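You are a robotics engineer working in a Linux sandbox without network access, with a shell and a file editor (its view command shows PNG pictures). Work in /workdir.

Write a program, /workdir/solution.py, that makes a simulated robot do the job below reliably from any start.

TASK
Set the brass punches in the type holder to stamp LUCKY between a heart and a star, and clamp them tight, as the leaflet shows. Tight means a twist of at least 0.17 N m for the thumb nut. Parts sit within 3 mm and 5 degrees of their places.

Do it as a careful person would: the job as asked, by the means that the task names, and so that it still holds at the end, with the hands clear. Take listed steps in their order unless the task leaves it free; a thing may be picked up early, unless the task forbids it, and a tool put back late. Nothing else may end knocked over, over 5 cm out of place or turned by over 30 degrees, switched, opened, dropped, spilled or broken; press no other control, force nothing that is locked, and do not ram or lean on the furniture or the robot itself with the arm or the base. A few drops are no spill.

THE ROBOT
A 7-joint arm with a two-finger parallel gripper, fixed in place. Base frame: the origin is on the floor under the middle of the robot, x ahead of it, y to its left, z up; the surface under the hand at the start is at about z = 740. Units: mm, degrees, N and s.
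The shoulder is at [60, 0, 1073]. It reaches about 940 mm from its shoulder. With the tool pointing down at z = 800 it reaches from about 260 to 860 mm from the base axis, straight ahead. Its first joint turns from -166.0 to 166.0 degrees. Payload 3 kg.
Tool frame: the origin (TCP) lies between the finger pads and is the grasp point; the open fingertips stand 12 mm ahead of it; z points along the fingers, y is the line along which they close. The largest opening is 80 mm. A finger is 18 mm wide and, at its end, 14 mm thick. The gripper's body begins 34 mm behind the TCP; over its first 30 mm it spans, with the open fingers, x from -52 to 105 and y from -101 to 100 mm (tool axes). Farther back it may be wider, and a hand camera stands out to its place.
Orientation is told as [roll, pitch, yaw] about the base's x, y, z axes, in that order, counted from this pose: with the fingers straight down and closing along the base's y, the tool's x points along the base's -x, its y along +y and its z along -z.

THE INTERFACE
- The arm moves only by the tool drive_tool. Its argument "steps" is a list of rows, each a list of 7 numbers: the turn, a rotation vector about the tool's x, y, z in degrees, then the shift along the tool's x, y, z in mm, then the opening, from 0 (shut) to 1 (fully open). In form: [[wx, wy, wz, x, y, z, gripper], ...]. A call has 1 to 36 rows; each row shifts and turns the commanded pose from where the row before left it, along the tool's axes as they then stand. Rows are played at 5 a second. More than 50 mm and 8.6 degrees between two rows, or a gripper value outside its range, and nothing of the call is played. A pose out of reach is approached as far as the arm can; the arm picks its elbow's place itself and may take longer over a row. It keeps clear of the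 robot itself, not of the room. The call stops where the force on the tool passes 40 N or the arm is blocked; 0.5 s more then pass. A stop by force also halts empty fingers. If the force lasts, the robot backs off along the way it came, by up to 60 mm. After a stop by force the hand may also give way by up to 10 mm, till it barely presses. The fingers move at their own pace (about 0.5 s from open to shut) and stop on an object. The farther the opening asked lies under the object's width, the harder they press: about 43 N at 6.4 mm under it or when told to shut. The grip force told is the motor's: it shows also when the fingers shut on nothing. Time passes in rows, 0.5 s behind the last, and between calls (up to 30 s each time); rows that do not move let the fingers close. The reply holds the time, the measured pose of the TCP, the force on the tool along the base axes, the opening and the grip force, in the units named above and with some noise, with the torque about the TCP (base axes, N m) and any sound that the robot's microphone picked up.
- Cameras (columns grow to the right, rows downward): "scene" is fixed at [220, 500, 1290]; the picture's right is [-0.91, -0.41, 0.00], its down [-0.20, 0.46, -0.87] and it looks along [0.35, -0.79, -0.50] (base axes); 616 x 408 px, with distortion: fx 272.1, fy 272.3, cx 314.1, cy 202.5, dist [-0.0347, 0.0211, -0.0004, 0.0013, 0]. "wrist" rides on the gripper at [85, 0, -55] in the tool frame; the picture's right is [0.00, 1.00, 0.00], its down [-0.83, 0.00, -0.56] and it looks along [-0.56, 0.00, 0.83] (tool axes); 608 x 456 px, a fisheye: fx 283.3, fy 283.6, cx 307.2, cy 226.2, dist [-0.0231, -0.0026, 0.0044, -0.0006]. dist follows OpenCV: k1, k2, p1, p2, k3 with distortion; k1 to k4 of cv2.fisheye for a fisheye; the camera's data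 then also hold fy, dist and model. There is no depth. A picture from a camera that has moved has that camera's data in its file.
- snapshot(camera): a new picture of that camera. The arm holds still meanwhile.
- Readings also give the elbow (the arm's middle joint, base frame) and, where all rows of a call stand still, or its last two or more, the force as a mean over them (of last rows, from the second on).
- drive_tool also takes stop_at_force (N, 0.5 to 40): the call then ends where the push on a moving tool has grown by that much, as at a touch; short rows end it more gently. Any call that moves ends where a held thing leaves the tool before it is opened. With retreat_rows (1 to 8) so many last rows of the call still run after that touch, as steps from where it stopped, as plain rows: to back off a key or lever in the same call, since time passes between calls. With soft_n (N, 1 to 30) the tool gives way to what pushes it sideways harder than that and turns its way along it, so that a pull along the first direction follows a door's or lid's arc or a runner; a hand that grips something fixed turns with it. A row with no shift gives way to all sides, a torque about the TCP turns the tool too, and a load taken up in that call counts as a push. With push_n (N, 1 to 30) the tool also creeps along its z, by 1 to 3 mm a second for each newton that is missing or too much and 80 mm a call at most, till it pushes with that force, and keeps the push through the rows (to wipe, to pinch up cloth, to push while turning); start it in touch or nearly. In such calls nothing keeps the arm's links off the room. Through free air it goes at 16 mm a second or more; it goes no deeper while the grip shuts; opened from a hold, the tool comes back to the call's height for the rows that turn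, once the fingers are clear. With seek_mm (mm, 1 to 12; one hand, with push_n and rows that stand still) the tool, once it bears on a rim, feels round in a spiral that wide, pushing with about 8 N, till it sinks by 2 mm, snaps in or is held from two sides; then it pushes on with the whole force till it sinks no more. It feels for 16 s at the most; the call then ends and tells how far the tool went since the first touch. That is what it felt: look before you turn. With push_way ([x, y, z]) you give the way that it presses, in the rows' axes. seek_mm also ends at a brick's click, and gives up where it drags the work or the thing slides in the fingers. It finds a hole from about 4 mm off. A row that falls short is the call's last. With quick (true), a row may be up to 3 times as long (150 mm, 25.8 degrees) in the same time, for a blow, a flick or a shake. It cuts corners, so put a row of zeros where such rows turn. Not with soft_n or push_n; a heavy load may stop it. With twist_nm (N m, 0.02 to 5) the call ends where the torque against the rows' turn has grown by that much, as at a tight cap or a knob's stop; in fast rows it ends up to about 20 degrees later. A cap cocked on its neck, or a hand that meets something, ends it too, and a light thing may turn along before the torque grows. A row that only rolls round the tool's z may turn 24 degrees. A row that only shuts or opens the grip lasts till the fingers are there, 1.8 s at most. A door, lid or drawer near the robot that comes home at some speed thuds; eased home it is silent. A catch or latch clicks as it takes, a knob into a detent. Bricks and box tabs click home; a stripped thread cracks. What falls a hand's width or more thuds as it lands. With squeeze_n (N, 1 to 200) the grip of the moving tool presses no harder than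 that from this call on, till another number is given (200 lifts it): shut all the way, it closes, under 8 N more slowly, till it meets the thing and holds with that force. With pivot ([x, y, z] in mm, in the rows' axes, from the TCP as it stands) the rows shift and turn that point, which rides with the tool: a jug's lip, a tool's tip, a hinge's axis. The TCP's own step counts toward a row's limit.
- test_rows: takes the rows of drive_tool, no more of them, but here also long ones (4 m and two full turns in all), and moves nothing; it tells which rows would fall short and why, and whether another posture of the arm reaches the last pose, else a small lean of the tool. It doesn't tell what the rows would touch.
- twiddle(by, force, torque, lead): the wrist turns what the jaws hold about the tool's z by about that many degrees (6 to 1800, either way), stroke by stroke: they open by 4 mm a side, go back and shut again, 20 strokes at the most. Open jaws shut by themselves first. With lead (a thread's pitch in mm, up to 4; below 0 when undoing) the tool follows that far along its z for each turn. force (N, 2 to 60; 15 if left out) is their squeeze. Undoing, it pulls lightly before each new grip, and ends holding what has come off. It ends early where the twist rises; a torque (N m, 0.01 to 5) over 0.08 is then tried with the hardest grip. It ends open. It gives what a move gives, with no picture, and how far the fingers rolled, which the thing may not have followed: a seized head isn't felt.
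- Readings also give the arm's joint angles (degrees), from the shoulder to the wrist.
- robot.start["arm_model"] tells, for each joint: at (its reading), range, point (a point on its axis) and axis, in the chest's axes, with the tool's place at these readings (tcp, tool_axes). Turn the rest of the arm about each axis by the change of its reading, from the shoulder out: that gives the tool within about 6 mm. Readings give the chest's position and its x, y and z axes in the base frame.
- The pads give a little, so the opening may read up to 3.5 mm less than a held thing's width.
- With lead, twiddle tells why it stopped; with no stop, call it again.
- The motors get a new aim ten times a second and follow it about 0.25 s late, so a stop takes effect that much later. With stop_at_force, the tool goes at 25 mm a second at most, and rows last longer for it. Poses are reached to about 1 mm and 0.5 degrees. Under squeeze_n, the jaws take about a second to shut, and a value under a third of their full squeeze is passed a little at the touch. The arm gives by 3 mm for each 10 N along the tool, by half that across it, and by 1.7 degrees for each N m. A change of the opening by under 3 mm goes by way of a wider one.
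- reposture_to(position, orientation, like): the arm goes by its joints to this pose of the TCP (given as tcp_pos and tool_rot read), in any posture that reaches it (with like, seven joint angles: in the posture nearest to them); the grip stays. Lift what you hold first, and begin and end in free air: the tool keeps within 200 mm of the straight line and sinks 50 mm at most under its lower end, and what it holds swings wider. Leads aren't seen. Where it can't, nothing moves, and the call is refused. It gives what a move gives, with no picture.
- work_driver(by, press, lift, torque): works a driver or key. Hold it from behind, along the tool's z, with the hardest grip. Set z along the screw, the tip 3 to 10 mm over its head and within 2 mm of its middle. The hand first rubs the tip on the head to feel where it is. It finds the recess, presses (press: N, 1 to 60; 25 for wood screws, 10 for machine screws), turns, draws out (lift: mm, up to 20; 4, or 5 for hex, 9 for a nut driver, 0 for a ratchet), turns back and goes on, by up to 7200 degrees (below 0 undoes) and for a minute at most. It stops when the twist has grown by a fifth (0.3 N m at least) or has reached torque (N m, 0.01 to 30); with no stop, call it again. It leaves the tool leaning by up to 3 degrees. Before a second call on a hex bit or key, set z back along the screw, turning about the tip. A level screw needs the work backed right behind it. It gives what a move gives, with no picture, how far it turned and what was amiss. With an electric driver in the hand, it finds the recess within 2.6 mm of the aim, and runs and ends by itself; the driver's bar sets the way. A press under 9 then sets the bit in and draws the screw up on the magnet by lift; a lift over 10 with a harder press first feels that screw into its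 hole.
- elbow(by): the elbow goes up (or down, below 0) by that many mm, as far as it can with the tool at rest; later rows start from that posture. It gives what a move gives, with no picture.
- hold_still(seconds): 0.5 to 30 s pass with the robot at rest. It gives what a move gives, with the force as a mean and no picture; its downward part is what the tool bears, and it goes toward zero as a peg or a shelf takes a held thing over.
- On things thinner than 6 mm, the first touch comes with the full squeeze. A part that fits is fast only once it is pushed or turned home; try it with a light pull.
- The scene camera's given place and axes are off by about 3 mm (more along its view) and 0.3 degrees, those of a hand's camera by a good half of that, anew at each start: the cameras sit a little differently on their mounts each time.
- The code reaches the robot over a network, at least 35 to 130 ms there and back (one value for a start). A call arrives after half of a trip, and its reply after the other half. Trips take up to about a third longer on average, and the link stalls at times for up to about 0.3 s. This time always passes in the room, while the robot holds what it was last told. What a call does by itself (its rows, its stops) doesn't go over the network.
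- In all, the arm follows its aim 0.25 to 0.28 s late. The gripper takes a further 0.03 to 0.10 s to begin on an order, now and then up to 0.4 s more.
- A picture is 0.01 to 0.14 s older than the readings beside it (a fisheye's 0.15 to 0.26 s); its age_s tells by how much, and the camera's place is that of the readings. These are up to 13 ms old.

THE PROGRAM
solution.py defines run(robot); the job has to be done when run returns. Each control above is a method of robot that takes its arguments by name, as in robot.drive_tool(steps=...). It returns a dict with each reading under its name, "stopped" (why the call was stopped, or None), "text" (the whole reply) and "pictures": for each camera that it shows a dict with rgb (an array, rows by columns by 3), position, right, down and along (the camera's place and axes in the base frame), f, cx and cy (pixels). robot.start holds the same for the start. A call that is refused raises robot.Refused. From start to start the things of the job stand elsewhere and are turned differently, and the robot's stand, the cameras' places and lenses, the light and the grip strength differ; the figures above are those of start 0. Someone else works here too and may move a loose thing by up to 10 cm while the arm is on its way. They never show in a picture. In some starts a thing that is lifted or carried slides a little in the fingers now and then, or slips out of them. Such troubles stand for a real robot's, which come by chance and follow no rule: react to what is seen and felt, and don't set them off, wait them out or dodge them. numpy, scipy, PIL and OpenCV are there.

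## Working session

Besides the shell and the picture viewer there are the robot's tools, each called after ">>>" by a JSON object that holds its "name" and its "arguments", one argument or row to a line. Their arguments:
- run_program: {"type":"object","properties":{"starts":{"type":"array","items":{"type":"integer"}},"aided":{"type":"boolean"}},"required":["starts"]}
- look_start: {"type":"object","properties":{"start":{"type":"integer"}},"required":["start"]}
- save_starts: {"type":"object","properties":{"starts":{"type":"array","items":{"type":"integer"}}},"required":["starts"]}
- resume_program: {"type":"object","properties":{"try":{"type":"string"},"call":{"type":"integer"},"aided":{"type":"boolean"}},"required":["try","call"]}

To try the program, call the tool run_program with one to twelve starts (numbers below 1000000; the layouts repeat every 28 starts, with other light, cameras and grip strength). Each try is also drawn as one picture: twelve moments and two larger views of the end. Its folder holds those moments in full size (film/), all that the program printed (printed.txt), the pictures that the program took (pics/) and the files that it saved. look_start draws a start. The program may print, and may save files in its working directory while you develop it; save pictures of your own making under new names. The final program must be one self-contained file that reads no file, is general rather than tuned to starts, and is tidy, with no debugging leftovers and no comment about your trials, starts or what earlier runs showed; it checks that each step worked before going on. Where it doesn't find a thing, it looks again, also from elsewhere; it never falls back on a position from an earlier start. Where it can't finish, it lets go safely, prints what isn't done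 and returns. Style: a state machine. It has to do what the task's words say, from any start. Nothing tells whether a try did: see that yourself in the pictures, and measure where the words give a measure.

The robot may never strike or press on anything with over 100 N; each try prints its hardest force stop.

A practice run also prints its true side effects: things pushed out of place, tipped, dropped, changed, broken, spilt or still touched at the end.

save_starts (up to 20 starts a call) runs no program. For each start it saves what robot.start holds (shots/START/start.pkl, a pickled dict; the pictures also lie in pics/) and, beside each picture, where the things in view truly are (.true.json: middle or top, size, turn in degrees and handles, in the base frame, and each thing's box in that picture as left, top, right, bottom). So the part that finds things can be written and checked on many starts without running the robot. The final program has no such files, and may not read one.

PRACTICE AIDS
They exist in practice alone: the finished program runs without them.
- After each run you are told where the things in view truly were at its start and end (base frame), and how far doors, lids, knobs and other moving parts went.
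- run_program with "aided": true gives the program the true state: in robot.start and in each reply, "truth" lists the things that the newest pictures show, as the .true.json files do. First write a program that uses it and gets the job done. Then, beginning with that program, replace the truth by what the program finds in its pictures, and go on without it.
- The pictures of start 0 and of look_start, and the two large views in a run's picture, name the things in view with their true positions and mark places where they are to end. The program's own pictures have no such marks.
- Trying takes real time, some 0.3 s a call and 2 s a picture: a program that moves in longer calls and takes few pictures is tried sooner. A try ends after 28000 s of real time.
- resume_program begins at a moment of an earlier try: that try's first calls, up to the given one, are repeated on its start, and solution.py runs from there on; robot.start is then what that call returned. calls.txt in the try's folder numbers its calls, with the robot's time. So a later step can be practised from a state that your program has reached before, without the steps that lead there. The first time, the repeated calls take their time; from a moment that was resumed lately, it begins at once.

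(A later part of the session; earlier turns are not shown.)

```bash
cd /workdir && ls && cat build.sh && wc -l src/*.py && cat src/a_head.py src/e_arm.py
```

```text
M0.pkl
build.sh
cal.py
crops.py
cx.sh
dev.py
devwrap.py
ed.py
gs.py
h1.py
h2.py
h3.py
h4.py
hd.py
leaf.py
lg.sh
lib0.py
lib1.py
m1.py
m2.py
m3.py
pics
runs
s1.py
s2.py
s3.py
s4.py
s5.py
s6.py
s7.py
s8.py
shots
solution.py
src
src_v1
start0
survey.py
survey2.py
t1.py
t2.py
t3.py
t4.py
t5.py
t6.py
tw.py
#!/bin/bash
cd /workdir
if [ "$1" = final ]; then cat src/*.py > solution.py; else cat src/*.py devwrap.py $1 > solution.py; fi
python -c "import solution" && wc -l solution.py
   75 src/a_head.py
  218 src/b_geom.py
  285 src/c_models.py
  245 src/d_find.py
  136 src/e_arm.py
  117 src/f_grasp.py
  470 src/g_job.py
 1546 total
"""Sets star, Y, K, C, U, L and heart in the type holder and clamps them.

A state machine (class Job) finds, picks, places and checks one part after the
other. Poses are 4x4 matrices in mm; a part's frame lies in the middle of its
underside. In the holder's frame x runs from the star to the heart, y points
away from the red stripe and z = 0 is the table.
"""
from collections import Counter, namedtuple
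from functools import lru_cache
from itertools import product

import cv2
import numpy as np
from scipy.ndimage import gaussian_filter, gaussian_filter1d, map_coordinates, maximum_filter
from scipy.optimize import least_squares
from scipy.spatial.transform import Rotation

# ---------------------------------------------------------------- the kit

ROUGH_TABLE_Z = 740.0
ROW = ("star", "Y", "K", "C", "U", "L", "heart")
NUTS = ("left nut", "right nut")
STEPS = ROW + ("keeper",) + NUTS

HOLDER_TOP, POCKET_FLOOR, POCKET_END, POCKET_SIDE = 20.0, 8.0, 56.85, 13.4
STUD_X, STUD_TOP = 80.0, 33.0
TRAY_FLOOR, BOARD_TOP, REST_TOP = 4.0, 10.0, 12.0
PUNCH_WIDTH, FOOT_LENGTH, HEAD_LENGTH = 16.0, 26.0, 19.0
SHOULDER_Z, FACE_Z, GLYPH_Z = 12.3, 22.15, 23.65
KEEPER_WIDTH, KEEPER_HEIGHT = 33.0, 5.0
LEAFLET_LEAN, LEAFLET_HALF_WIDTH = 30.0, 210.0
NUT_WIDTH, NUT_HEIGHT, NUT_COLLAR, THREAD_PITCH = 23.0, 14.0, 4.8, 1.0
SEATED_NUT = POCKET_FLOOR + SHOULDER_Z + KEEPER_HEIGHT

# Solids, as boxes (low corner, high corner) and drums (radius, bottom, top).
PUNCH_BOXES = (((-7.7, -12.8, 0.6), (7.7, 12.8, SHOULDER_Z)), ((-7.7, -9.5, SHOULDER_Z), (7.7, 9.5, FACE_Z)))
KEEPER_BOXES = (((-95, -16.5, 0), (95, -10.5, 5)), ((-95, 10.5, 0), (95, 16.5, 5)),
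                ((-95, -10.5, 0), (-57.8, 10.5, 5)), ((57.8, -10.5, 0), (95, 10.5, 5)))
HOLDER_BOXES = (((-100, -22, 0), (100, -14, 19)), ((-100, 14, 0), (100, 22, 19)),
                ((-100, -14, 0), (-57, 14, 19)), ((57, -14, 0), (100, 14, 19)))
NUT_DRUMS = ((7.3, 0.0, NUT_COLLAR), (NUT_WIDTH / 2, NUT_COLLAR, NUT_HEIGHT))
FACE_HALF = (7.35, 8.95)

# Centre lines of the mirrored letters; J, T and V are spare punches.
STROKE_WIDTH = 2.85
LETTERS = {
    "Y": [[(-4.6, 6.2), (0, 0), (4.6, 6.2)], [(0, 0), (0, -6.2)]],
    "K": [[(4.6, 6.2), (4.6, -6.2)], [(-4.2, 6.2), (4.6, -1.2)], [(1.4, 1.5), (-4.6, -6.2)]],
    "C": [[(-4.5, 3.9), (-2.4, 6.2), (2.3, 6.2), (4.6, 3.3), (4.6, -3.3), (2.3, -6.2),
           (-2.4, -6.2), (-4.5, -3.9)]],
    "U": [[(-4.6, 6.2), (-4.6, -3.3), (-2.5, -6.2), (2.5, -6.2), (4.6, -3.3), (4.6, 6.2)]],
    "L": [[(4.6, 6.2), (4.6, -6.2), (-4.4, -6.2)]],
    "J": [[(-4.1, 6.2), (-4.1, -3.3), (-2.3, -6.2), (2.1, -6.2), (4.2, -3.3)]],
    "T": [[(-4.6, 6.2), (4.6, 6.2)], [(0, 6.2), (0, -6.2)]],
    "V": [[(-4.6, 6.2), (0, -6.2), (4.6, 6.2)]],
}
GLYPHS = ("star", "heart") + tuple(LETTERS)

# ---------------------------------------------------------------- the robot

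FULL_OPENING, FINGERTIP, FINGER_HALF_WIDTH, FINGER_THICKNESS = 80.0, 12.0, 9.0, 14.8
# The hand frame is the tool frame turned over: z runs up the fingers, x away from the camera.
TOOL_DOWN = np.diag([-1.0, 1.0, -1.0, 1.0])
HAND_CORNERS = np.array([(x, s * y, z) for s in (-1, 1) for x, y, z in (
    (-18, 101, 34), (18, 101, 34), (-32, 104, 64), (32, 104, 64), (-105, 22, 34), (52, 25, 34),
    (-70, 70, 300), (70, 70, 300))], float)
LEAST_PITCH, MOST_PITCH = -32, 50  # how far the hand can lean with its fingertips on the table
WRIST_REACH, WRIST_ABOVE, WRIST_INWARD = 706.0, 207.4, 88.0
TWIST_RANGE = (-115.0, 205.0)
SQUEEZE = 45.0
SNUG_TORQUE, TIGHT_TORQUE, AMPLE_TORQUE = 0.14, 0.2, 0.26
TRAVEL_HEIGHT = 72.0
NUT_OPENING = 36.0
NUT_GRIP = 7.5  # fingertips this high on a seated nut pass over the punches


# ---------------------------------------------------------------- moving the hand

class Trouble(Exception):
    """A step did not go as planned."""


class Arm:
    """Moves the hand to poses in the base frame and keeps the newest readings."""

    def __init__(self, robot):
        start = robot.start
        self.robot = robot
        self.mount = np.eye(4)     # the camera's true seat, from its given one
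        self.bias = np.zeros(3)    # what brings the readings in line with the camera's places
        self.table, self.holder, self.leaflet, self.view = ROUGH_TABLE_Z, None, None, None
        self.shoulder = np.array(start["arm_model"]["point"][0]) @ start["chest axes"] + start["chest position"]
        self.note(start)
        self.opening, self.corners = FULL_OPENING, HAND_CORNERS

    def note(self, reply):
        self.reading, self.width = reply, reply["width"]
        self.hand = self.aim = pose(*self.bias + reply["tcp_pos"], *reply["tool_rot"])
        return reply["stopped"]

    def azimuth(self, frame):
        return bearing(frame[:3, 3] - self.shoulder)

    def twist(self, hand=None):
        """How far a hand (by default the real one) is turned against the arm's own direction."""
        hand, near = (self.hand, -self.reading["joint angles"][-1]) if hand is None else (hand, np.mean(TWIST_RANGE))
        return near + wrap(yaw_of(hand) - self.azimuth(hand) - near)

    def leaflet_gap(self, hand):
        if self.leaflet is None:
            return np.inf
        along, _, ahead = carry(inverse(self.leaflet) @ hand, self.corners).T
        return np.maximum(ahead, abs(along) - LEAFLET_HALF_WIDTH - 15).min()

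    def can_take(self, hand, gap=4.0):
        """Whether a pose is within the joints' reach and clear of the leaflet."""
        flange, up = carry(hand, [0, 0, WRIST_ABOVE]) - self.shoulder, hand[:3, 2]
        wrist = np.linalg.norm(flange - WRIST_INWARD * unit(flange - (flange @ up) * up))
        return (250 < wrist < WRIST_REACH and up[:2] @ unit(hand[:2, 3] - self.shoulder[:2]) > -0.5
                and TWIST_RANGE[0] < self.twist(hand) < TWIST_RANGE[1] and self.leaflet_gap(hand) > gap)

    def path(self, start, goal, step, turn=7.5):
        """Poses on the straight way to the goal; the wrist turns the way round that it can."""
        spin = self.twist(goal) + self.azimuth(goal) - self.twist() - self.azimuth(start)
        swing = Rotation.from_matrix((goal @ inverse(start @ pose(yaw=spin)))[:3, :3]).as_rotvec(degrees=True)
        shift = goal[:3, 3] - start[:3, 3]
        count = int(max(np.linalg.norm(shift) / step, (abs(spin) + np.linalg.norm(swing)) / turn)) + 1
        poses = []
        for share in np.arange(1, count + 1) / count:
            frame = pose(*share * shift) @ start @ pose(yaw=share * spin)
            frame[:3, :3] = Rotation.from_rotvec(share * swing, degrees=True).as_matrix() @ frame[:3, :3]
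            poses.append(frame)
        return poses

    def play(self, start, poses, **options):
        """Drives through the poses, and tells why it stopped short if it did."""
        tools = [frame @ TOOL_DOWN for frame in [start] + poses]
        steps = [inverse(before) @ after for before, after in zip(tools, tools[1:])]
        rows = np.array([[*Rotation.from_matrix(step[:3, :3]).as_rotvec(degrees=True), *step[:3, 3],
                          self.opening / FULL_OPENING] for step in steps])
        for first in range(0, len(rows), 36):
            stopped = self.note(self.robot.drive_tool(steps=rows[first:first + 36].tolist(), **options))
            if self.opening == 0 and self.width < 4:
                raise Trouble("the fingers are empty")
            if stopped:
                return stopped
        if "soft_n" not in options and "push_n" not in options and distance(self.hand, poses[-1]) < 6:
            self.aim = poses[-1]
        return None

    def move(self, goal, step=30.0):
        """Goes through free air, bowing away from the leaflet on the way."""
        poses = self.path(self.aim, goal, step)
        if self.leaflet is not None:
            poses = [pose(*np.clip(12 - self.leaflet_gap(frame), 0, 12 * min(i + 1, len(poses) - 1 - i))
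                          * self.leaflet[:3, 2]) @ frame for i, frame in enumerate(poses)]
        stopped = self.play(self.aim, poses)
        if stopped or distance(self.hand, goal) > 15:
            raise Trouble(stopped or "the hand fell short")

    def rise(self):
        missing = self.table + TRAVEL_HEIGHT - self.aim[2, 3]
        if missing > 3:
            heights = np.linspace(0, missing, int(missing / 10) + 2)[1:]
            stopped = self.play(self.aim, [raised(self.aim, height) for height in heights])
            if stopped:
                raise Trouble(stopped)

    def travel(self, goal):
        """Goes up, and across to the goal or to a safe height above it."""
        self.rise()
        self.move(raised(goal, max(0.0, self.table + TRAVEL_HEIGHT - goal[2, 3])))

    def glide(self, goal, step=4.0, touch=8.0, give=10.0):
        """Goes a short way exactly and softly; tells whether it met something."""
        return bool(self.play(self.hand, self.path(self.hand, goal, step), soft_n=give, stop_at_force=touch))

    def press(self, force):
        self.play(self.hand, [self.hand] * 3, push_n=force)

    def grip(self, opening):
        self.opening = opening
        self.play(self.aim, [self.aim] * 4, squeeze_n=SQUEEZE)

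    def turn(self, degrees):
        """Turns the hand clockwise, slowly, and tells the twist that it then feels."""
        self.play(self.aim, [self.aim @ pose(yaw=-angle) for angle in np.linspace(0, degrees, 6)[1:]])
        return self.reading["wrist_torque"][2]

    def look(self):
        self.play(self.aim, [self.aim])
        picture = self.robot.snapshot(camera="wrist")["pictures"]["wrist"]
        self.view = View(picture, self.hand, self.width, self.mount, self.holder)
        return self.view

    def look_at(self, spot, height, twist=None, ahead=-20.0):
        """A picture of a spot from above, if possible with the hand so turned and the spot so far ahead of it."""
        twist = self.twist() if twist is None else twist
        choices = []
        for turn, pitch, shift in product(range(0, 360, 20), (0, 15), (-80, -40, 0, 40, 80)):
            hand = pose(*spot[:2, 3], self.table + height, yaw=self.azimuth(spot) + twist + turn)
            hand = hand @ pose(-ahead - shift, pitch=pitch)
            if ahead + shift + 3 * pitch <= 60 and self.can_take(hand, 15):
                choices.append((abs(self.twist(hand) - twist) + abs(shift) + 2 * pitch, hand))
        if not choices:
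            raise Trouble("there is no pose from which to look")
        if self.opening:
            self.opening = FULL_OPENING
        self.travel(min(choices, key=lambda choice: choice[0])[1])
        return self.look()
```

```bash
cd /workdir && cat src/g_job.py
```

```text
# ---------------------------------------------------------------- the job

# Poses of the hand, in the holder's frame.
CALIBRATION_POSES = (pose(47, 0, 74), pose(-42, 0, 74), pose(0, 40, 107, pitch=25, yaw=90),
                     pose(40, 0, 74, yaw=180), pose(-50, 0, 74, yaw=180))
OVERVIEW_POSES = (pose(30, 45, 270, yaw=90), pose(-190, 40, 220, yaw=90), pose(250, 40, 220, yaw=90),
                  pose(0, -110, 220, yaw=90), pose(-30, 90, 220, yaw=0))
NUDGES = ((0, 0), (0, 0.7), (0, -0.7), (-0.8, 0), (0.8, 0), (-0.8, 1.2), (-0.8, -1.2), (-1.8, 0), (1.8, 0))
MOST_TRIES = 14


class Job:
    """The state machine. Each state is a method that returns the next state, or None at the end."""

    def __init__(self, robot):
        self.robot, self.arm = robot, Arm(robot)
        self.holder = None
        self.done = []           # steps that were checked after they were made
        self.seen = {}           # where each loose part was seen last
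        self.tries = Counter()
        self.part = "holder"     # what is being worked on
        self.views = []          # the pictures in which it was found
        self.grasp = None        # how it is to be gripped
        self.failed = []         # poses in which the hand did not get it
        self.held = None         # its pose in the hand

    def run(self):
        state = self.survey
        while state:
            try:
                state = state()
            except (Trouble, self.robot.Refused) as trouble:
                print(f"{self.part}, {state.__name__}: {trouble}")
                self.tries[self.part] += 1
                if state == self.finish:
                    break
                state = self.recover if self.tries[self.part] < MOST_TRIES else self.finish
        missing = [step for step in STEPS if step not in self.done]
        print("Not done: " + ", ".join(missing) if missing else "The row is set and both nuts are tight.")

    # ------------------------------------------------------------ states: getting to know the bench

    def survey(self):
        arm = self.arm
        for spot in self.holder_leads():
            self.holder = find_holder(arm.look_at(spot, 300), spot)
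            if self.holder is not None:
                return self.calibrate
        raise Trouble("not found")

    def calibrate(self):
        arm, rough, self.holder = self.arm, self.holder, None
        views = []
        for station in OVERVIEW_POSES[:1] + CALIBRATION_POSES:
            arm.travel(rough @ station)
            views.append(arm.look())
            if len(views) < 3:
                rough = refine(views, holder_edges, rough, (9, 9, 9, 0, 0, 5), (9, 6, 3, 2))[0]
        holder, mount, fit = calibrate(views, rough)
        leaflet = find_leaflet(views[0], holder)
        if fit < GOOD_FIT or leaflet is None:
            raise Trouble("the pictures of the holder and the leaflet don't agree")
        self.holder = arm.holder = holder
        arm.mount, arm.bias, arm.table, arm.leaflet = mount, reading_bias(views), holder[2, 3], leaflet
        return self.choose

    def choose(self):
        for self.part in STEPS:
            if self.part not in self.done:
                return self.locate if self.tries[self.part] < MOST_TRIES else self.finish
        return self.finish

    # ------------------------------------------------------------ states: fetching a part

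    def locate(self):
        """Looks for the part; after any trouble with it, from all round."""
        examined = []
        for lead in self.leads():
            spots = self.study(lead)
            if self.tries[self.part]:
                self.seen.pop(self.part, None)
                for spot in spots + [lead]:
                    if self.part not in self.seen and all(apart(spot, other) > 20 for other in examined):
                        examined.append(spot)
                        self.examine(spot)
            if self.part in self.seen:
                return self.approach
        self.seen.clear()
        raise Trouble("not found")

    def approach(self):
        """Comes down on the part in two stages, measuring it anew at each."""
        arm, at, seat = self.arm, self.seen[self.part], self.seat(self.part)
        if self.part in NUTS and apart(at, seat) < 2.5 and not is_fallen(self.part, at):
            self.straddle_nut()
            return self.run_down
        if is_near(at, seat, self.part, 1.2):
            return self.verify
        self.grasp, arm.opening = self.plan_grasp(at)
        self.failed.append(at @ self.grasp.hand)
        arm.travel(at @ self.grasp.hand @ pose(z=45))
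        self.glide_freely(self.measure() @ self.grasp.hand @ pose(z=14))
        self.measure()
        return self.pick

    def pick(self):
        arm, at = self.arm, self.seen[self.part]
        self.glide_freely(at @ self.grasp.hand)
        arm.grip(0)
        if not -3.5 < arm.width - self.grasp.width < 1.5:
            raise Trouble(f"the fingers hold {arm.width} mm")
        self.held = inverse(arm.hand) @ at
        self.held[1, 3] = inverse(self.grasp.hand)[1, 3]
        arm.corners = np.vstack([HAND_CORNERS, carry(self.held, corners_of(self.part))])
        arm.rise()
        self.failed.clear()
        if is_fallen(self.part, at):
            return self.park
        self.inspect()
        return self.set_punch if self.part in ROW else self.set_nut if self.part in NUTS else self.set_keeper

    def park(self):
        """Sets the held part down on a free piece of the table, as upright as it can, to grip it afresh."""
        arm = self.arm
        hand = self.free_spot() @ pose(yaw=180 if abs(self.held[1, 2]) < 0.7 else 90) @ resting_lean(self.held)
        hand = raised(hand, arm.table - carry(hand @ self.held, corners_of(self.part))[:, 2].min())
        arm.travel(hand)
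        arm.glide(raised(hand, -4), step=2.5, touch=4)
        self.seen[self.part] = hand @ self.held
        self.let_go()
        self.tries[self.part] += 0.5
        return self.review

    def review(self):
        """Takes back the last steps if a mishap has disturbed their parts."""
        if self.done:
            self.arm.look_at(self.seat(self.done[-1]), 80, 0, 10)
        while self.done and not self.sits(self.done[-1]):
            part = self.done.pop()
            self.seen[part] = self.seat(part)
            self.tries[part] += 1
        return self.choose

    # ------------------------------------------------------------ states: putting it in place

    def set_punch(self):
        """Lowers a punch into the pocket beside its place and slides it up to its neighbour."""
        arm, seat, last = self.arm, self.seat(self.part), self.part == ROW[-1]
        if not self.bring_over(seat @ pose(x=3), 42):
            return self.park
        self.glide_freely(seat @ pose(3, 0, 17) @ inverse(self.held))
        self.lower_into(seat @ pose(x=0.7 if last else 3), 17, 6)
        if not last:
            slide = self.holder[:3, :3] @ [-8, 0, 0]
            arm.glide(raised(arm.hand, 1), step=1, give=2)
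            if not arm.glide(pose(*slide) @ arm.hand, step=1, touch=4):
                raise Trouble("met no neighbour")
        arm.press(5)
        self.let_go()
        return self.verify

    def set_keeper(self):
        """Lowers the keeper over the studs and the punches as far as the fingertips allow."""
        arm, seat = self.arm, self.seat(self.part)
        if abs(wrap(yaw_of(arm.hand @ self.held) - yaw_of(seat))) > 90:
            self.held = self.held @ pose(yaw=180)
        if not self.bring_over(seat, 30):
            return self.park
        tips = carry(inverse(self.held), fingertips(arm.width, 4))
        self.lower_into(seat, 17, max(2.0, -tips[:, 2].min()) + 1.5)
        self.let_go()
        return self.verify

    def set_nut(self):
        """Stands the nut on the tip of its stud, with the wrist wound back for a long first turn."""
        arm = self.arm
        start = self.seat(self.part) @ pose(z=STUD_TOP - 2 - SEATED_NUT)
        self.held = self.held @ pose(yaw=-yaw_of(self.held))
        start = start @ pose(yaw=arm.azimuth(start) + 170 - yaw_of(start))
        if not self.bring_over(start, 20):
            return self.park
        self.lower_into(start, 6, 1.2)
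        arm.press(5)
        self.seen[self.part] = start
        self.held, arm.corners = None, HAND_CORNERS
        return self.run_down

    def run_down(self):
        """Spins the nut down its thread until it is snug."""
        arm = self.arm
        for _ in range(7):
            snug = arm.note(self.robot.twiddle(by=600, force=20, torque=SNUG_TORQUE, lead=THREAD_PITCH))
            self.straddle_nut()
            if snug:
                return self.tighten
        raise Trouble("it doesn't get snug")

    def tighten(self):
        """Turns the nut on in small steps, till the twist is ample or the fingers can do no more."""
        arm, twists = self.arm, [0.0] * 3
        for _ in range(4):
            idle = np.mean([arm.turn(0) for _ in range(3)])
            arm.grip(0)
            for _ in range(12):
                twists = sorted(twists + [arm.turn(5) - idle])[1:]
                if np.mean(twists) > AMPLE_TORQUE:
                    break
            arm.grip(NUT_OPENING)
            if np.mean(twists) > TIGHT_TORQUE:
                arm.rise()
                return self.verify
            self.straddle_nut()
        raise Trouble(f"the twist is only {np.mean(twists):.2f} N m")

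    def verify(self):
        self.seen[self.part] = self.seat(self.part)
        self.arm.look()
        if not self.sits(self.part):
            raise Trouble("it doesn't sit in its place")
        del self.seen[self.part]
        self.done.append(self.part)
        return self.choose

    # ------------------------------------------------------------ states: mishaps and the end

    def recover(self):
        arm = self.arm
        if self.holder is None:
            return self.survey
        if self.held is not None and arm.width > 4:
            return self.park
        if self.held is not None:
            self.seen[self.part] = arm.hand @ self.held
        self.let_go()
        return self.choose

    def finish(self):
        """Sets down whatever is still held, looks the work over and draws the hand back."""
        arm = self.arm
        if self.held is not None and arm.width > 4:
            arm.glide(raised(arm.hand, arm.table - arm.hand[2, 3]), step=3, touch=4)
        self.let_go()
        if self.holder is not None:
            arm.look_at(self.holder, 90, 0, 10)
            self.done = [part for part in self.done if self.sits(part)]
            arm.travel(self.holder @ OVERVIEW_POSES[0])
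        return None

    # ------------------------------------------------------------ looking

    def holder_leads(self):
        """Where the holder may be: by the first pictures, then all round the robot."""
        arm, pictures = self.arm, self.robot.start["pictures"]
        yield from holder_guesses(arm.look(), np.eye(4), 900, 4)[:2]
        yield from holder_guesses(View(pictures["scene"]), np.eye(4), 900, 4)[:2]
        for azimuth in (0, -40, 40):
            yield pose(*arm.shoulder, yaw=azimuth) @ pose(x=480)

    def leads(self):
        """Where the part may be: where it was, where a view from high up shows its like, or on the holder."""
        arm = self.arm
        last = self.seen.pop(self.part, None)
        if last is not None:
            yield last
        for station in OVERVIEW_POSES:
            arm.opening = FULL_OPENING
            arm.travel(self.holder @ station)
            view = arm.look()
            spots = self.strays(view, arm.hand, 400)
            if last is not None:
                spots.sort(key=lambda spot: apart(spot, last))
            nuts = find_nuts(view, arm.hand, 400, arm.table)
            spots.sort(key=lambda spot: any(apart(spot, nut) < 20 for nut in nuts) != (self.part in NUTS))
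            yield from filter(self.is_unknown, spots)
        for x in (0, -40, 40, -STUD_X, STUD_X):
            yield self.holder @ pose(x)

    def known(self):
        """All other parts whose places are known: (part, pose)."""
        places = {**self.seen, **{step: self.seat(step) for step in self.done}}
        return [(part, at) for part, at in places.items() if part != self.part]

    def is_unknown(self, spot):
        """Whether a spot lies on this job's part of the bench, and is not where a known part is."""
        x, y = (inverse(self.holder) @ spot)[:2, 3]
        return (abs(x - 40) < 450 and y > -260 and (inverse(self.arm.leaflet) @ spot)[2, 3] > -20
                and all(distance(spot, at) > 10 for _, at in self.known()))

    def strays(self, view, around, radius):
        """Spots of the part's colour that no known part accounts for."""
        if self.part == "keeper":
            return keeper_spots(view, around, radius, self.arm.table)
        known = [(part, at) for part, at in self.known() if part != "keeper"]
        return brass_spots(view, around, radius, self.arm.table, known)

    def study(self, lead):
        """Notes the upright parts that a close view shows, and tells the spots where the part may be."""
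        view, table = self.arm.look_at(lead, 100), self.arm.table
        if self.part in GLYPHS:
            found = {glyph: at for glyph, (at, _) in find_punches(view, lead, 110, table + TRAY_FLOOR).items()}
        else:
            finder = find_keepers if self.part == "keeper" else find_nuts
            loose = sorted(filter(self.is_unknown, finder(view, lead, 110, table)), key=lambda at: apart(at, lead))
            found = dict(zip([self.part], loose))
        self.seen.update({part: at for part, at in found.items() if part not in self.done})
        self.views = [view]
        spots = sorted(filter(self.is_unknown, self.strays(view, lead, 120)), key=lambda spot: apart(spot, lead))
        return [at for part, at in found.items() if part == self.part] + spots

    def examine(self, spot):
        """Notes what three views from all round show at a spot, however it lies."""
        arm, part = self.arm, self.part
        twists = sorted((-80, 40, 160), reverse=bool(arm.twist() > 40))
        self.views = [arm.look_at(spot, 120 if part == "keeper" else 85, twist, 20) for twist in twists]
        at, fit = find_anyhow(self.views, part, spot, arm.table, self.known())
        if part != "keeper" and not is_fallen(part, at):
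            at = level(at, at[2, 3])
        if part in GLYPHS and tilt_of(at) < 30:
            part, at = read_punch(self.views, at)
        if fit > FAIR_FIT and part not in self.done:
            self.seen[part] = at

    def measure(self):
        """Corrects the pose of the part at rest by a new picture, which has to bear it out."""
        part, view, model = self.part, self.arm.look(), model_of(self.part)
        turn = 0 if part in NUTS else 5
        if part in GLYPHS and is_fallen(part, self.seen[part]):
            model = punch_model()
        self.views.append(view)
        at = refine(self.views, model, self.seen[part], (4, 4, 4, 0, 0, turn), (7, 4, 2))[0]
        if tilt_of(at) > 2:
            good = refine([view], model, at, (1, 1, 1, 0, 0, 0))[1] > 0.8 * FAIR_FIT
        else:
            sight, height = at[:3, 3] - view.eye, at[2, 3] - self.arm.table
            to_floor = min(np.subtract(floors_of(part), height), key=abs)
            if abs(to_floor) < 2.5:
                at = pose(*sight / sight[2] * to_floor) @ at
            at, fit = refine([view], model, at, (2, 2, 0, 0, 0, turn))
            glyph, at = read_punch(self.views[-2:], at) if part in GLYPHS else (part, at)
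            good = fit > FAIR_FIT and glyph == part and not (part in NUTS and is_upturned(view, at, fit))
        if not good:
            raise Trouble("it doesn't lie as it seemed to")
        self.seen[part] = at
        return at

    def inspect(self):
        """Measures how the part lies in the fingers: as it was gripped, or slid and tilted."""
        views, hand, model = [self.arm.look()], self.arm.hand, model_of(self.part)
        at, fit = refine(views, model, hand @ self.held, (1, 1, 0, 0, 0, 1 if self.part == "keeper" else 0))
        slides = [hand @ pose(x / 2, 0, -z / 2) @ self.held for x, z in product(range(-12, 13), range(15))]
        play = 3 if tilt_of(self.held) > 4 or self.part == "keeper" else 0  # flat pads keep a part square
        slid, slid_fit = refine(views, model, best_guess(views, model, slides), (2, 1, 2, play, 1.5, play))
        self.held = inverse(hand) @ (slid if slid_fit > fit + 0.16 else at)

    def sits(self, part):
        """Whether the newest picture, or else one from another side, shows a part in its place."""
        arm, seat = self.arm, self.seat(part)
        return shows_seated(arm.view, part, seat) or any(
            shows_seated(arm.look_at(seat, 80, twist, 10), part, seat) for twist in (0, 90, -90))

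    # ------------------------------------------------------------ planning

    def seat(self, part):
        if part in ROW:
            return self.holder @ pose((ROW.index(part) + 0.5) * PUNCH_WIDTH - POCKET_END, 0, POCKET_FLOOR)
        if part in NUTS:
            return self.holder @ pose(STUD_X * (2 * NUTS.index(part) - 1), 0, SEATED_NUT)
        return self.holder @ pose(z=POCKET_FLOOR + SHOULDER_Z)

    def obstacles(self, views, around, radius, at):
        """Points of all that stands near a place, apart from the part itself at its pose."""
        points = np.vstack([clutter(views, around, radius, self.arm.table, [(self.part, at)]),
                            carry(self.holder, HOLDER_POINTS)]
                           + [carry(frame, box_points(boxes_of(part))) for part, frame in self.known()])
        return points[np.linalg.norm(points - around[:3, 3], axis=1) < radius]

    def plan_grasp(self, at):
        """The best grasp that the arm can take, and how wide to open for it."""
        arm = self.arm
        points = self.obstacles(self.views, at, 130 if is_fallen(self.part, at) else 80, at)
        bottom = carry(at, corners_of(self.part))[:, 2].min() - arm.table
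        floor = arm.table + (TRAY_FLOOR if abs(bottom - TRAY_FLOOR) < 2 else 0)
        best = np.inf, None, None
        for grasp in sorted(grasps_for(self.part, at), key=lambda grasp: grasp.cost):
            hand = at @ grasp.hand
            if grasp.cost >= best[0] or not arm.can_take(hand) or self.leans_off_bench(hand):
                continue
            failures = sum(distance(hand, other) < 8 and angle_between(hand, other) < 12 for other in self.failed)
            for margin in (6, 4, 2.5):
                opening = grasp.width + 2 * margin
                if lowest_point(hand, opening) > floor + 0.6:
                    room = min(clearance(hand, opening, points), margin - 0.5)
                    cost = (grasp.cost + (5.5 - room) ** 2 / 4 + 8 * (room < 0) + 4 * failures
                            + abs(arm.twist(hand) - arm.twist()) / 400)
                    if cost < best[0]:
                        best = cost, grasp, opening
        if best[1] is None:
            raise Trouble("it is out of reach")
        return best[1:]

    def leans_off_bench(self, hand):
        return tilt_of(hand) > 28 and abs(carry(inverse(self.holder) @ hand, [0, 0, 300])[0]) > 400

    def free_spot(self):
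        """A place on the table in front of the holder where a picture shows room for a leaning hand."""
        arm, middle = self.arm, self.holder @ pose(y=-105)
        view = arm.look_at(middle, TRAVEL_HEIGHT, 0, -30)
        points = self.obstacles([view], middle, 260, arm.hand @ self.held)

        def room(spot):
            beyond = abs(carry(inverse(spot), points)[:, :2]) - [100, 15]
            return min(np.linalg.norm(np.maximum(beyond, 0), axis=1).min(), 45) - apart(spot, middle) / 100

        return max((middle @ pose(x, y) for x in range(-120, 121, 20) for y in (-50, -25, 0, 20)), key=room)

    # ------------------------------------------------------------ handling

    def glide_freely(self, goal):
        if self.arm.glide(goal) and distance(self.arm.hand, goal) > 2:
            raise Trouble("the hand met something")

    def bring_over(self, place, height):
        """Carries the part over its place; tells whether it can be set as it lies in the fingers."""
        arm = self.arm
        if not self.is_well_held():
            return False
        arm.travel(raised(place, height) @ inverse(self.held))
        self.inspect()
        return self.is_well_held()

    def is_well_held(self):
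        hand = inverse(self.held)
        slide = hand[:3, 3] - self.grasp.hand[:3, 3]
        if abs(self.arm.width - self.grasp.width) > 3.5:
            return False
        if self.part in NUTS:
            return tilt_of(hand) < 4 and np.linalg.norm(slide) < 2.5
        return abs(hand[1, 1]) > 0.95 and (self.part == "keeper" or -2.5 < slide[0] < 6 and slide[2] < 6.5)

    def lower_into(self, place, height, tolerance):
        """Lowers the part until it is felt to go in, trying a little aside where it stands on a rim."""
        arm = self.arm
        for nudge in NUDGES:
            goal = place @ pose(*nudge) @ inverse(self.held)
            self.glide_freely(raised(goal, height))
            arm.glide(raised(goal, -4), step=2, touch=5, give=2)
            if arm.hand[2, 3] - goal[2, 3] < tolerance:
                return
        raise Trouble("it doesn't go in")

    def straddle_nut(self):
        """Stands the open fingers round the nut on its stud, ready to turn it."""
        arm, over = self.arm, self.seat(self.part) @ pose(z=NUT_GRIP + FINGERTIP + 1.5)
        hand = pose(*over[:3, 3], yaw=arm.azimuth(over) + np.clip(arm.twist(), 0, 170))
        arm.opening = NUT_OPENING
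        if distance(arm.hand, hand) > 15:
            arm.travel(hand)
        self.glide_freely(hand)

    def let_go(self):
        arm = self.arm
        arm.aim = arm.hand
        arm.grip(min(arm.width + 12, FULL_OPENING))
        self.held, arm.corners = None, HAND_CORNERS
        arm.rise()


def run(robot):
    Job(robot).run()
```

```bash
cd /workdir && cat h4.py hd.py devwrap.py tw.py; ls runs | tail -20; cat runs/018_start19/printed.txt | tail -60
```

```text
def HOOK(j):
    a=j.arm;r=j.robot
    a.opening=36
    idle=np.mean([a.turn(0) for _ in range(8)]);_print('idle',idle)
    for sq in (45,200):
        a.opening=0;a.play(a.aim,[a.aim]*6,squeeze_n=sq);_print(sq,a.reading['grip_force'],a.width)
    T=[]
    for i in range(22):
        a.turn(2);T.append((round(yaw_of(a.hand),1),float(np.mean([r.hold_still(seconds=.5)['wrist_torque'][2] for _ in range(5)]).round(3)),a.width))
    _print(T)
    o=r.hold_still(seconds=5);o.pop('truth',0);_print(o['text'][:600])
    _print([r.hold_still(seconds=3)['wrist_torque'][2] for _ in range(8)])
    a.grip(36);a.rise()
    j.run=lambda:None
def HOOK(j):
    _DROP[:] = .3, np.random.default_rng(int(abs(j.arm.hand[0,3]*100)))


# ======== development recorder
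import pickle, time, traceback
np.set_printoptions(precision=1, suppress=True, linewidth=200)
_LOG = []
_N = [0, 0]
_DROP = [0, np.random.default_rng(0)]
def six(T): return np.r_[T[:3, 3], Rotation.from_matrix(T[:3, :3]).as_euler('xyz', degrees=True)]
def f6(T): return '[' + ' '.join(f'{x:.1f}' for x in six(T)) + ']'
def log(*a): _LOG.append(' '.join(str(x) for x in a))
_print = print
def print(*a): log('!!', *a); _print(f'[call {_N[0]} pic {_N[1]}]', *a)
class _Rec:
    def __init__(s, r): s.r, s.start, s.Refused, s.last = r, r.start, r.Refused, r.start
    def __getattr__(s, name):
        def call(**k):
            if name == 'drive_tool' and len(k) == 1 and len(k['steps']) > 3 and _J[0].held is not None and _DROP[1].random() < _DROP[0] * (1 if len(k['steps']) > 7 else .3):
                n = _DROP[1].integers(1, len(k['steps']) - 1); rows = [list(r) for r in k['steps'][:n + 3]]
                for r in rows[n:]: r[6] = min(1, (s.last['width'] + 8) / 80)
                s.r.drive_tool(steps=rows); _N[0] += 1; k = {'steps': [[0] * 7] * 3}; log('  DROPPED')
            out = getattr(s.r, name)(**k); _N[0] += 1
            J = _J[0]; iH = inverse(J.holder) if J.holder is not None else np.eye(4)
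            if name == 'snapshot':
                _N[1] += 1
                pickle.dump({'pictures': out['pictures'], 'last': {a: b for a, b in s.last.items() if a != 'pictures'}, 'mount': J.arm.mount, 'hand': J.arm.hand, 'holder': J.holder, 'held': J.held, 'part': J.part, 'seen': dict(J.seen), 'done': set(J.done), 'leaflet': J.arm.leaflet, 'truth': out.get('truth')}, open(f'p{_N[1]}.pkl', 'wb'))
                key = {'keeper': 'keeper plate', 'star': 'star punch', 'heart': 'heart punch'}.get(J.part, 'thumb nut' if 'nut' in J.part else f'letter {J.part.lower()} punch')
                log(f'  #{_N[0]} pic p{_N[1]}', *[f"true {f6((iH if J.held is None else inverse(J.arm.hand)) @ pose(*t['centre'], yaw=t['yaw']))} tilt {t['tilt']}" for t in out.get('truth') or [] if t['name'] == key])
            else:
                s.last = out
                log(f'  #{_N[0]}', out['clock'], name[:5], len(k.get('steps', [])), ' '.join(f'{a[:5]}={b}' for a, b in k.items() if a != 'steps'), '->', f6(iH @ pose(*J.arm.bias + out['tcp_pos'], *out['tool_rot'])),
                    'F', iH[:3, :3] @ out.get('mean force', out['force']), 'T', out['wrist_torque'], 'w', out['width'], out['grip_force'], (out['stopped'] or '')[:90],
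                    *[(a, b) for a, b in out.items() if a not in _KNOWN and not a.startswith('stopped in')])
            return out
        return call
_KNOWN = {'stopped', 'text', 'clock', 'tcp_pos', 'tool_rot', 'force', 'mean force', 'wrist_torque', 'width', 'grip_force', 'joint angles', 'elbow', 'chest position', 'chest axes', 'truth', 'pictures', "joints allow a turn about the tool's z of"}
_J = [None]
def _wrap(name):
    f = getattr(Job, name)
    def g(self, *a, **k):
        t = time.process_time()
        if name not in _AFTER: log(f'== {name} {self.part}')
        out = f(self, *a, **k)
        if name in _AFTER: log(f'   {name} ({time.process_time() - t:.1f}s):', _AFTER[name](self, out))
        if name == 'calibrate': log('   holder', f6(self.holder), 'mount', six(self.arm.mount).round(2).tolist(), 'leaflet', f6(inverse(self.holder) @ self.arm.leaflet))
        return out
    g.__name__ = name
    setattr(Job, name, g)
_AFTER = {'measure': lambda s, o: f6(inverse(s.holder) @ o) + f' fits {_FIT[-2][1]:.2f} {_FIT[-1][1]:.2f}', 'examine': lambda s, o: f'{f6(inverse(s.holder) @ _ANY[0][0])} tilt {tilt_of(_ANY[0][0]):.0f} fit {_ANY[0][1]:.2f} {s.part in s.seen}', 'inspect': lambda s, o: 'hand in part ' + f6(inverse(s.held)) + f' fits {_FIT[-2][1]:.2f} {_FIT[-1][1]:.2f}',
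          'plan_grasp': lambda s, o: f'{f6(inverse(s.holder) @ s.seen[s.part] @ o[0].hand)} w {o[0].width} cost {o[0].cost:.1f} open {o[1]}', 'study': lambda s, o: ' '.join(s.seen) + ' | ' + (f6(inverse(s.holder) @ s.seen[s.part]) if s.part in s.seen else '-'),
          'sits': lambda s, o: f'{o} {f6(inverse(s.holder) @ _FIT[-1][0])} fit {_FIT[-1][1]:.2f}'}
for _n in 'survey calibrate locate approach pick park set_punch set_keeper set_nut run_down tighten verify check_row review recover finish measure inspect examine put_back plan_grasp study sits'.split():
    if hasattr(Job, _n): _wrap(_n)
_FIT = []
_refine = refine
def refine(*a, **k):
    out = _refine(*a, **k); _FIT.append(out); return out
_ANY = [None]
_find_anyhow = find_anyhow
def find_anyhow(*a):
    _ANY[0] = _find_anyhow(*a); return _ANY[0]
def run(robot):
    _J[0] = Job(_Rec(robot))
    try:
        HOOK(_J[0])
        _J[0].run()
    except Exception:
        print(traceback.format_exc())
    finally:
        _print('clock', _J[0].arm.reading['clock'])
        open('log.txt', 'w').write('\n'.join(_LOG) + '\n')
def HOOK(job): pass
import re,sys,glob
for f in sorted(sum([glob.glob(f'runs/{a}*/log.txt') for a in sys.argv[1:]],[])):
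    L=open(f).read().split('\n');on=False
    for l in L:
        if l.startswith('=='):
            if on: print(f[5:-8],g,' '.join(T))
            on=l.startswith('== tighten');T=[]
        elif on and ' drive 5 ' in l:
            m=re.search(r'T \[.*?, .*?, (.*?)\] w (\S+) (\S+)',l)
            if float(m[3])>5: T.append(m[1][1:]);g=m[3]
013_start11
013_start12
013_start13
013_start5
013_start6
013_start9
014_start0
014_start11
014_start15
014_start17
015_start1
015_start2
015_start3
015_start4
016_start0
017_start0
017_start14
017_start19
017_start2
018_start19
idle 0.007500000000000001
45 24.0 22.5
200 23.9 22.5
[(15.5, 0.032, 22.5), (13.5, 0.004, 22.5), (11.8, 0.042, 22.5), (10.0, 0.07, 22.5), (7.8, 0.064, 22.5), (5.6, 0.084, 22.6), (4.0, 0.086, 22.6), (1.8, 0.044, 22.6), (-0.6, 0.086, 22.7), (-2.2, 0.074, 23.1), (-4.3, 0.072, 23.2), (-6.2, 0.074, 23.2), (-8.3, 0.034, 22.8), (-10.6, 0.056, 22.8), (-12.7, 0.032, 22.8), (-14.3, 0.034, 22.9), (-16.6, -0.012, 22.8), (-18.4, -0.048, 22.7), (-20.3, -0.022, 22.7), (-22.4, 0.024, 22.6), (-24.3, 0.07, 22.6), (-26.3, 0.068, 22.6)]
clock: 1066.1
tcp_pos: [569.9, 60.4, 787.9]
tool_rot: [0.1, 0.2, -26.3]
force: [-0.2, -1.9, -3.7]
mean force: [0.2, -2.65, -3.39]
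wrist_torque: [-0.02, -0.03, 0.06]
width: 22.6
grip_force: 24.5
joint angles: [13.0, 25.5, -5.4, 133.3, 6.9, 21.5, 28.0]
elbow: [266.3, 39.5, 1323.8]
chest position: [0.1, 0.1, 1073.0]
chest axes: [[1.0, 0.0, -0.0001], [0.0, 1.0, 0.0], [0.0001, 0.0, 1.0]]
[0.02, 0.07, 0.06, 0.0, 0.06, 0.09, 0.06, 0.0]
clock 1098.1
```

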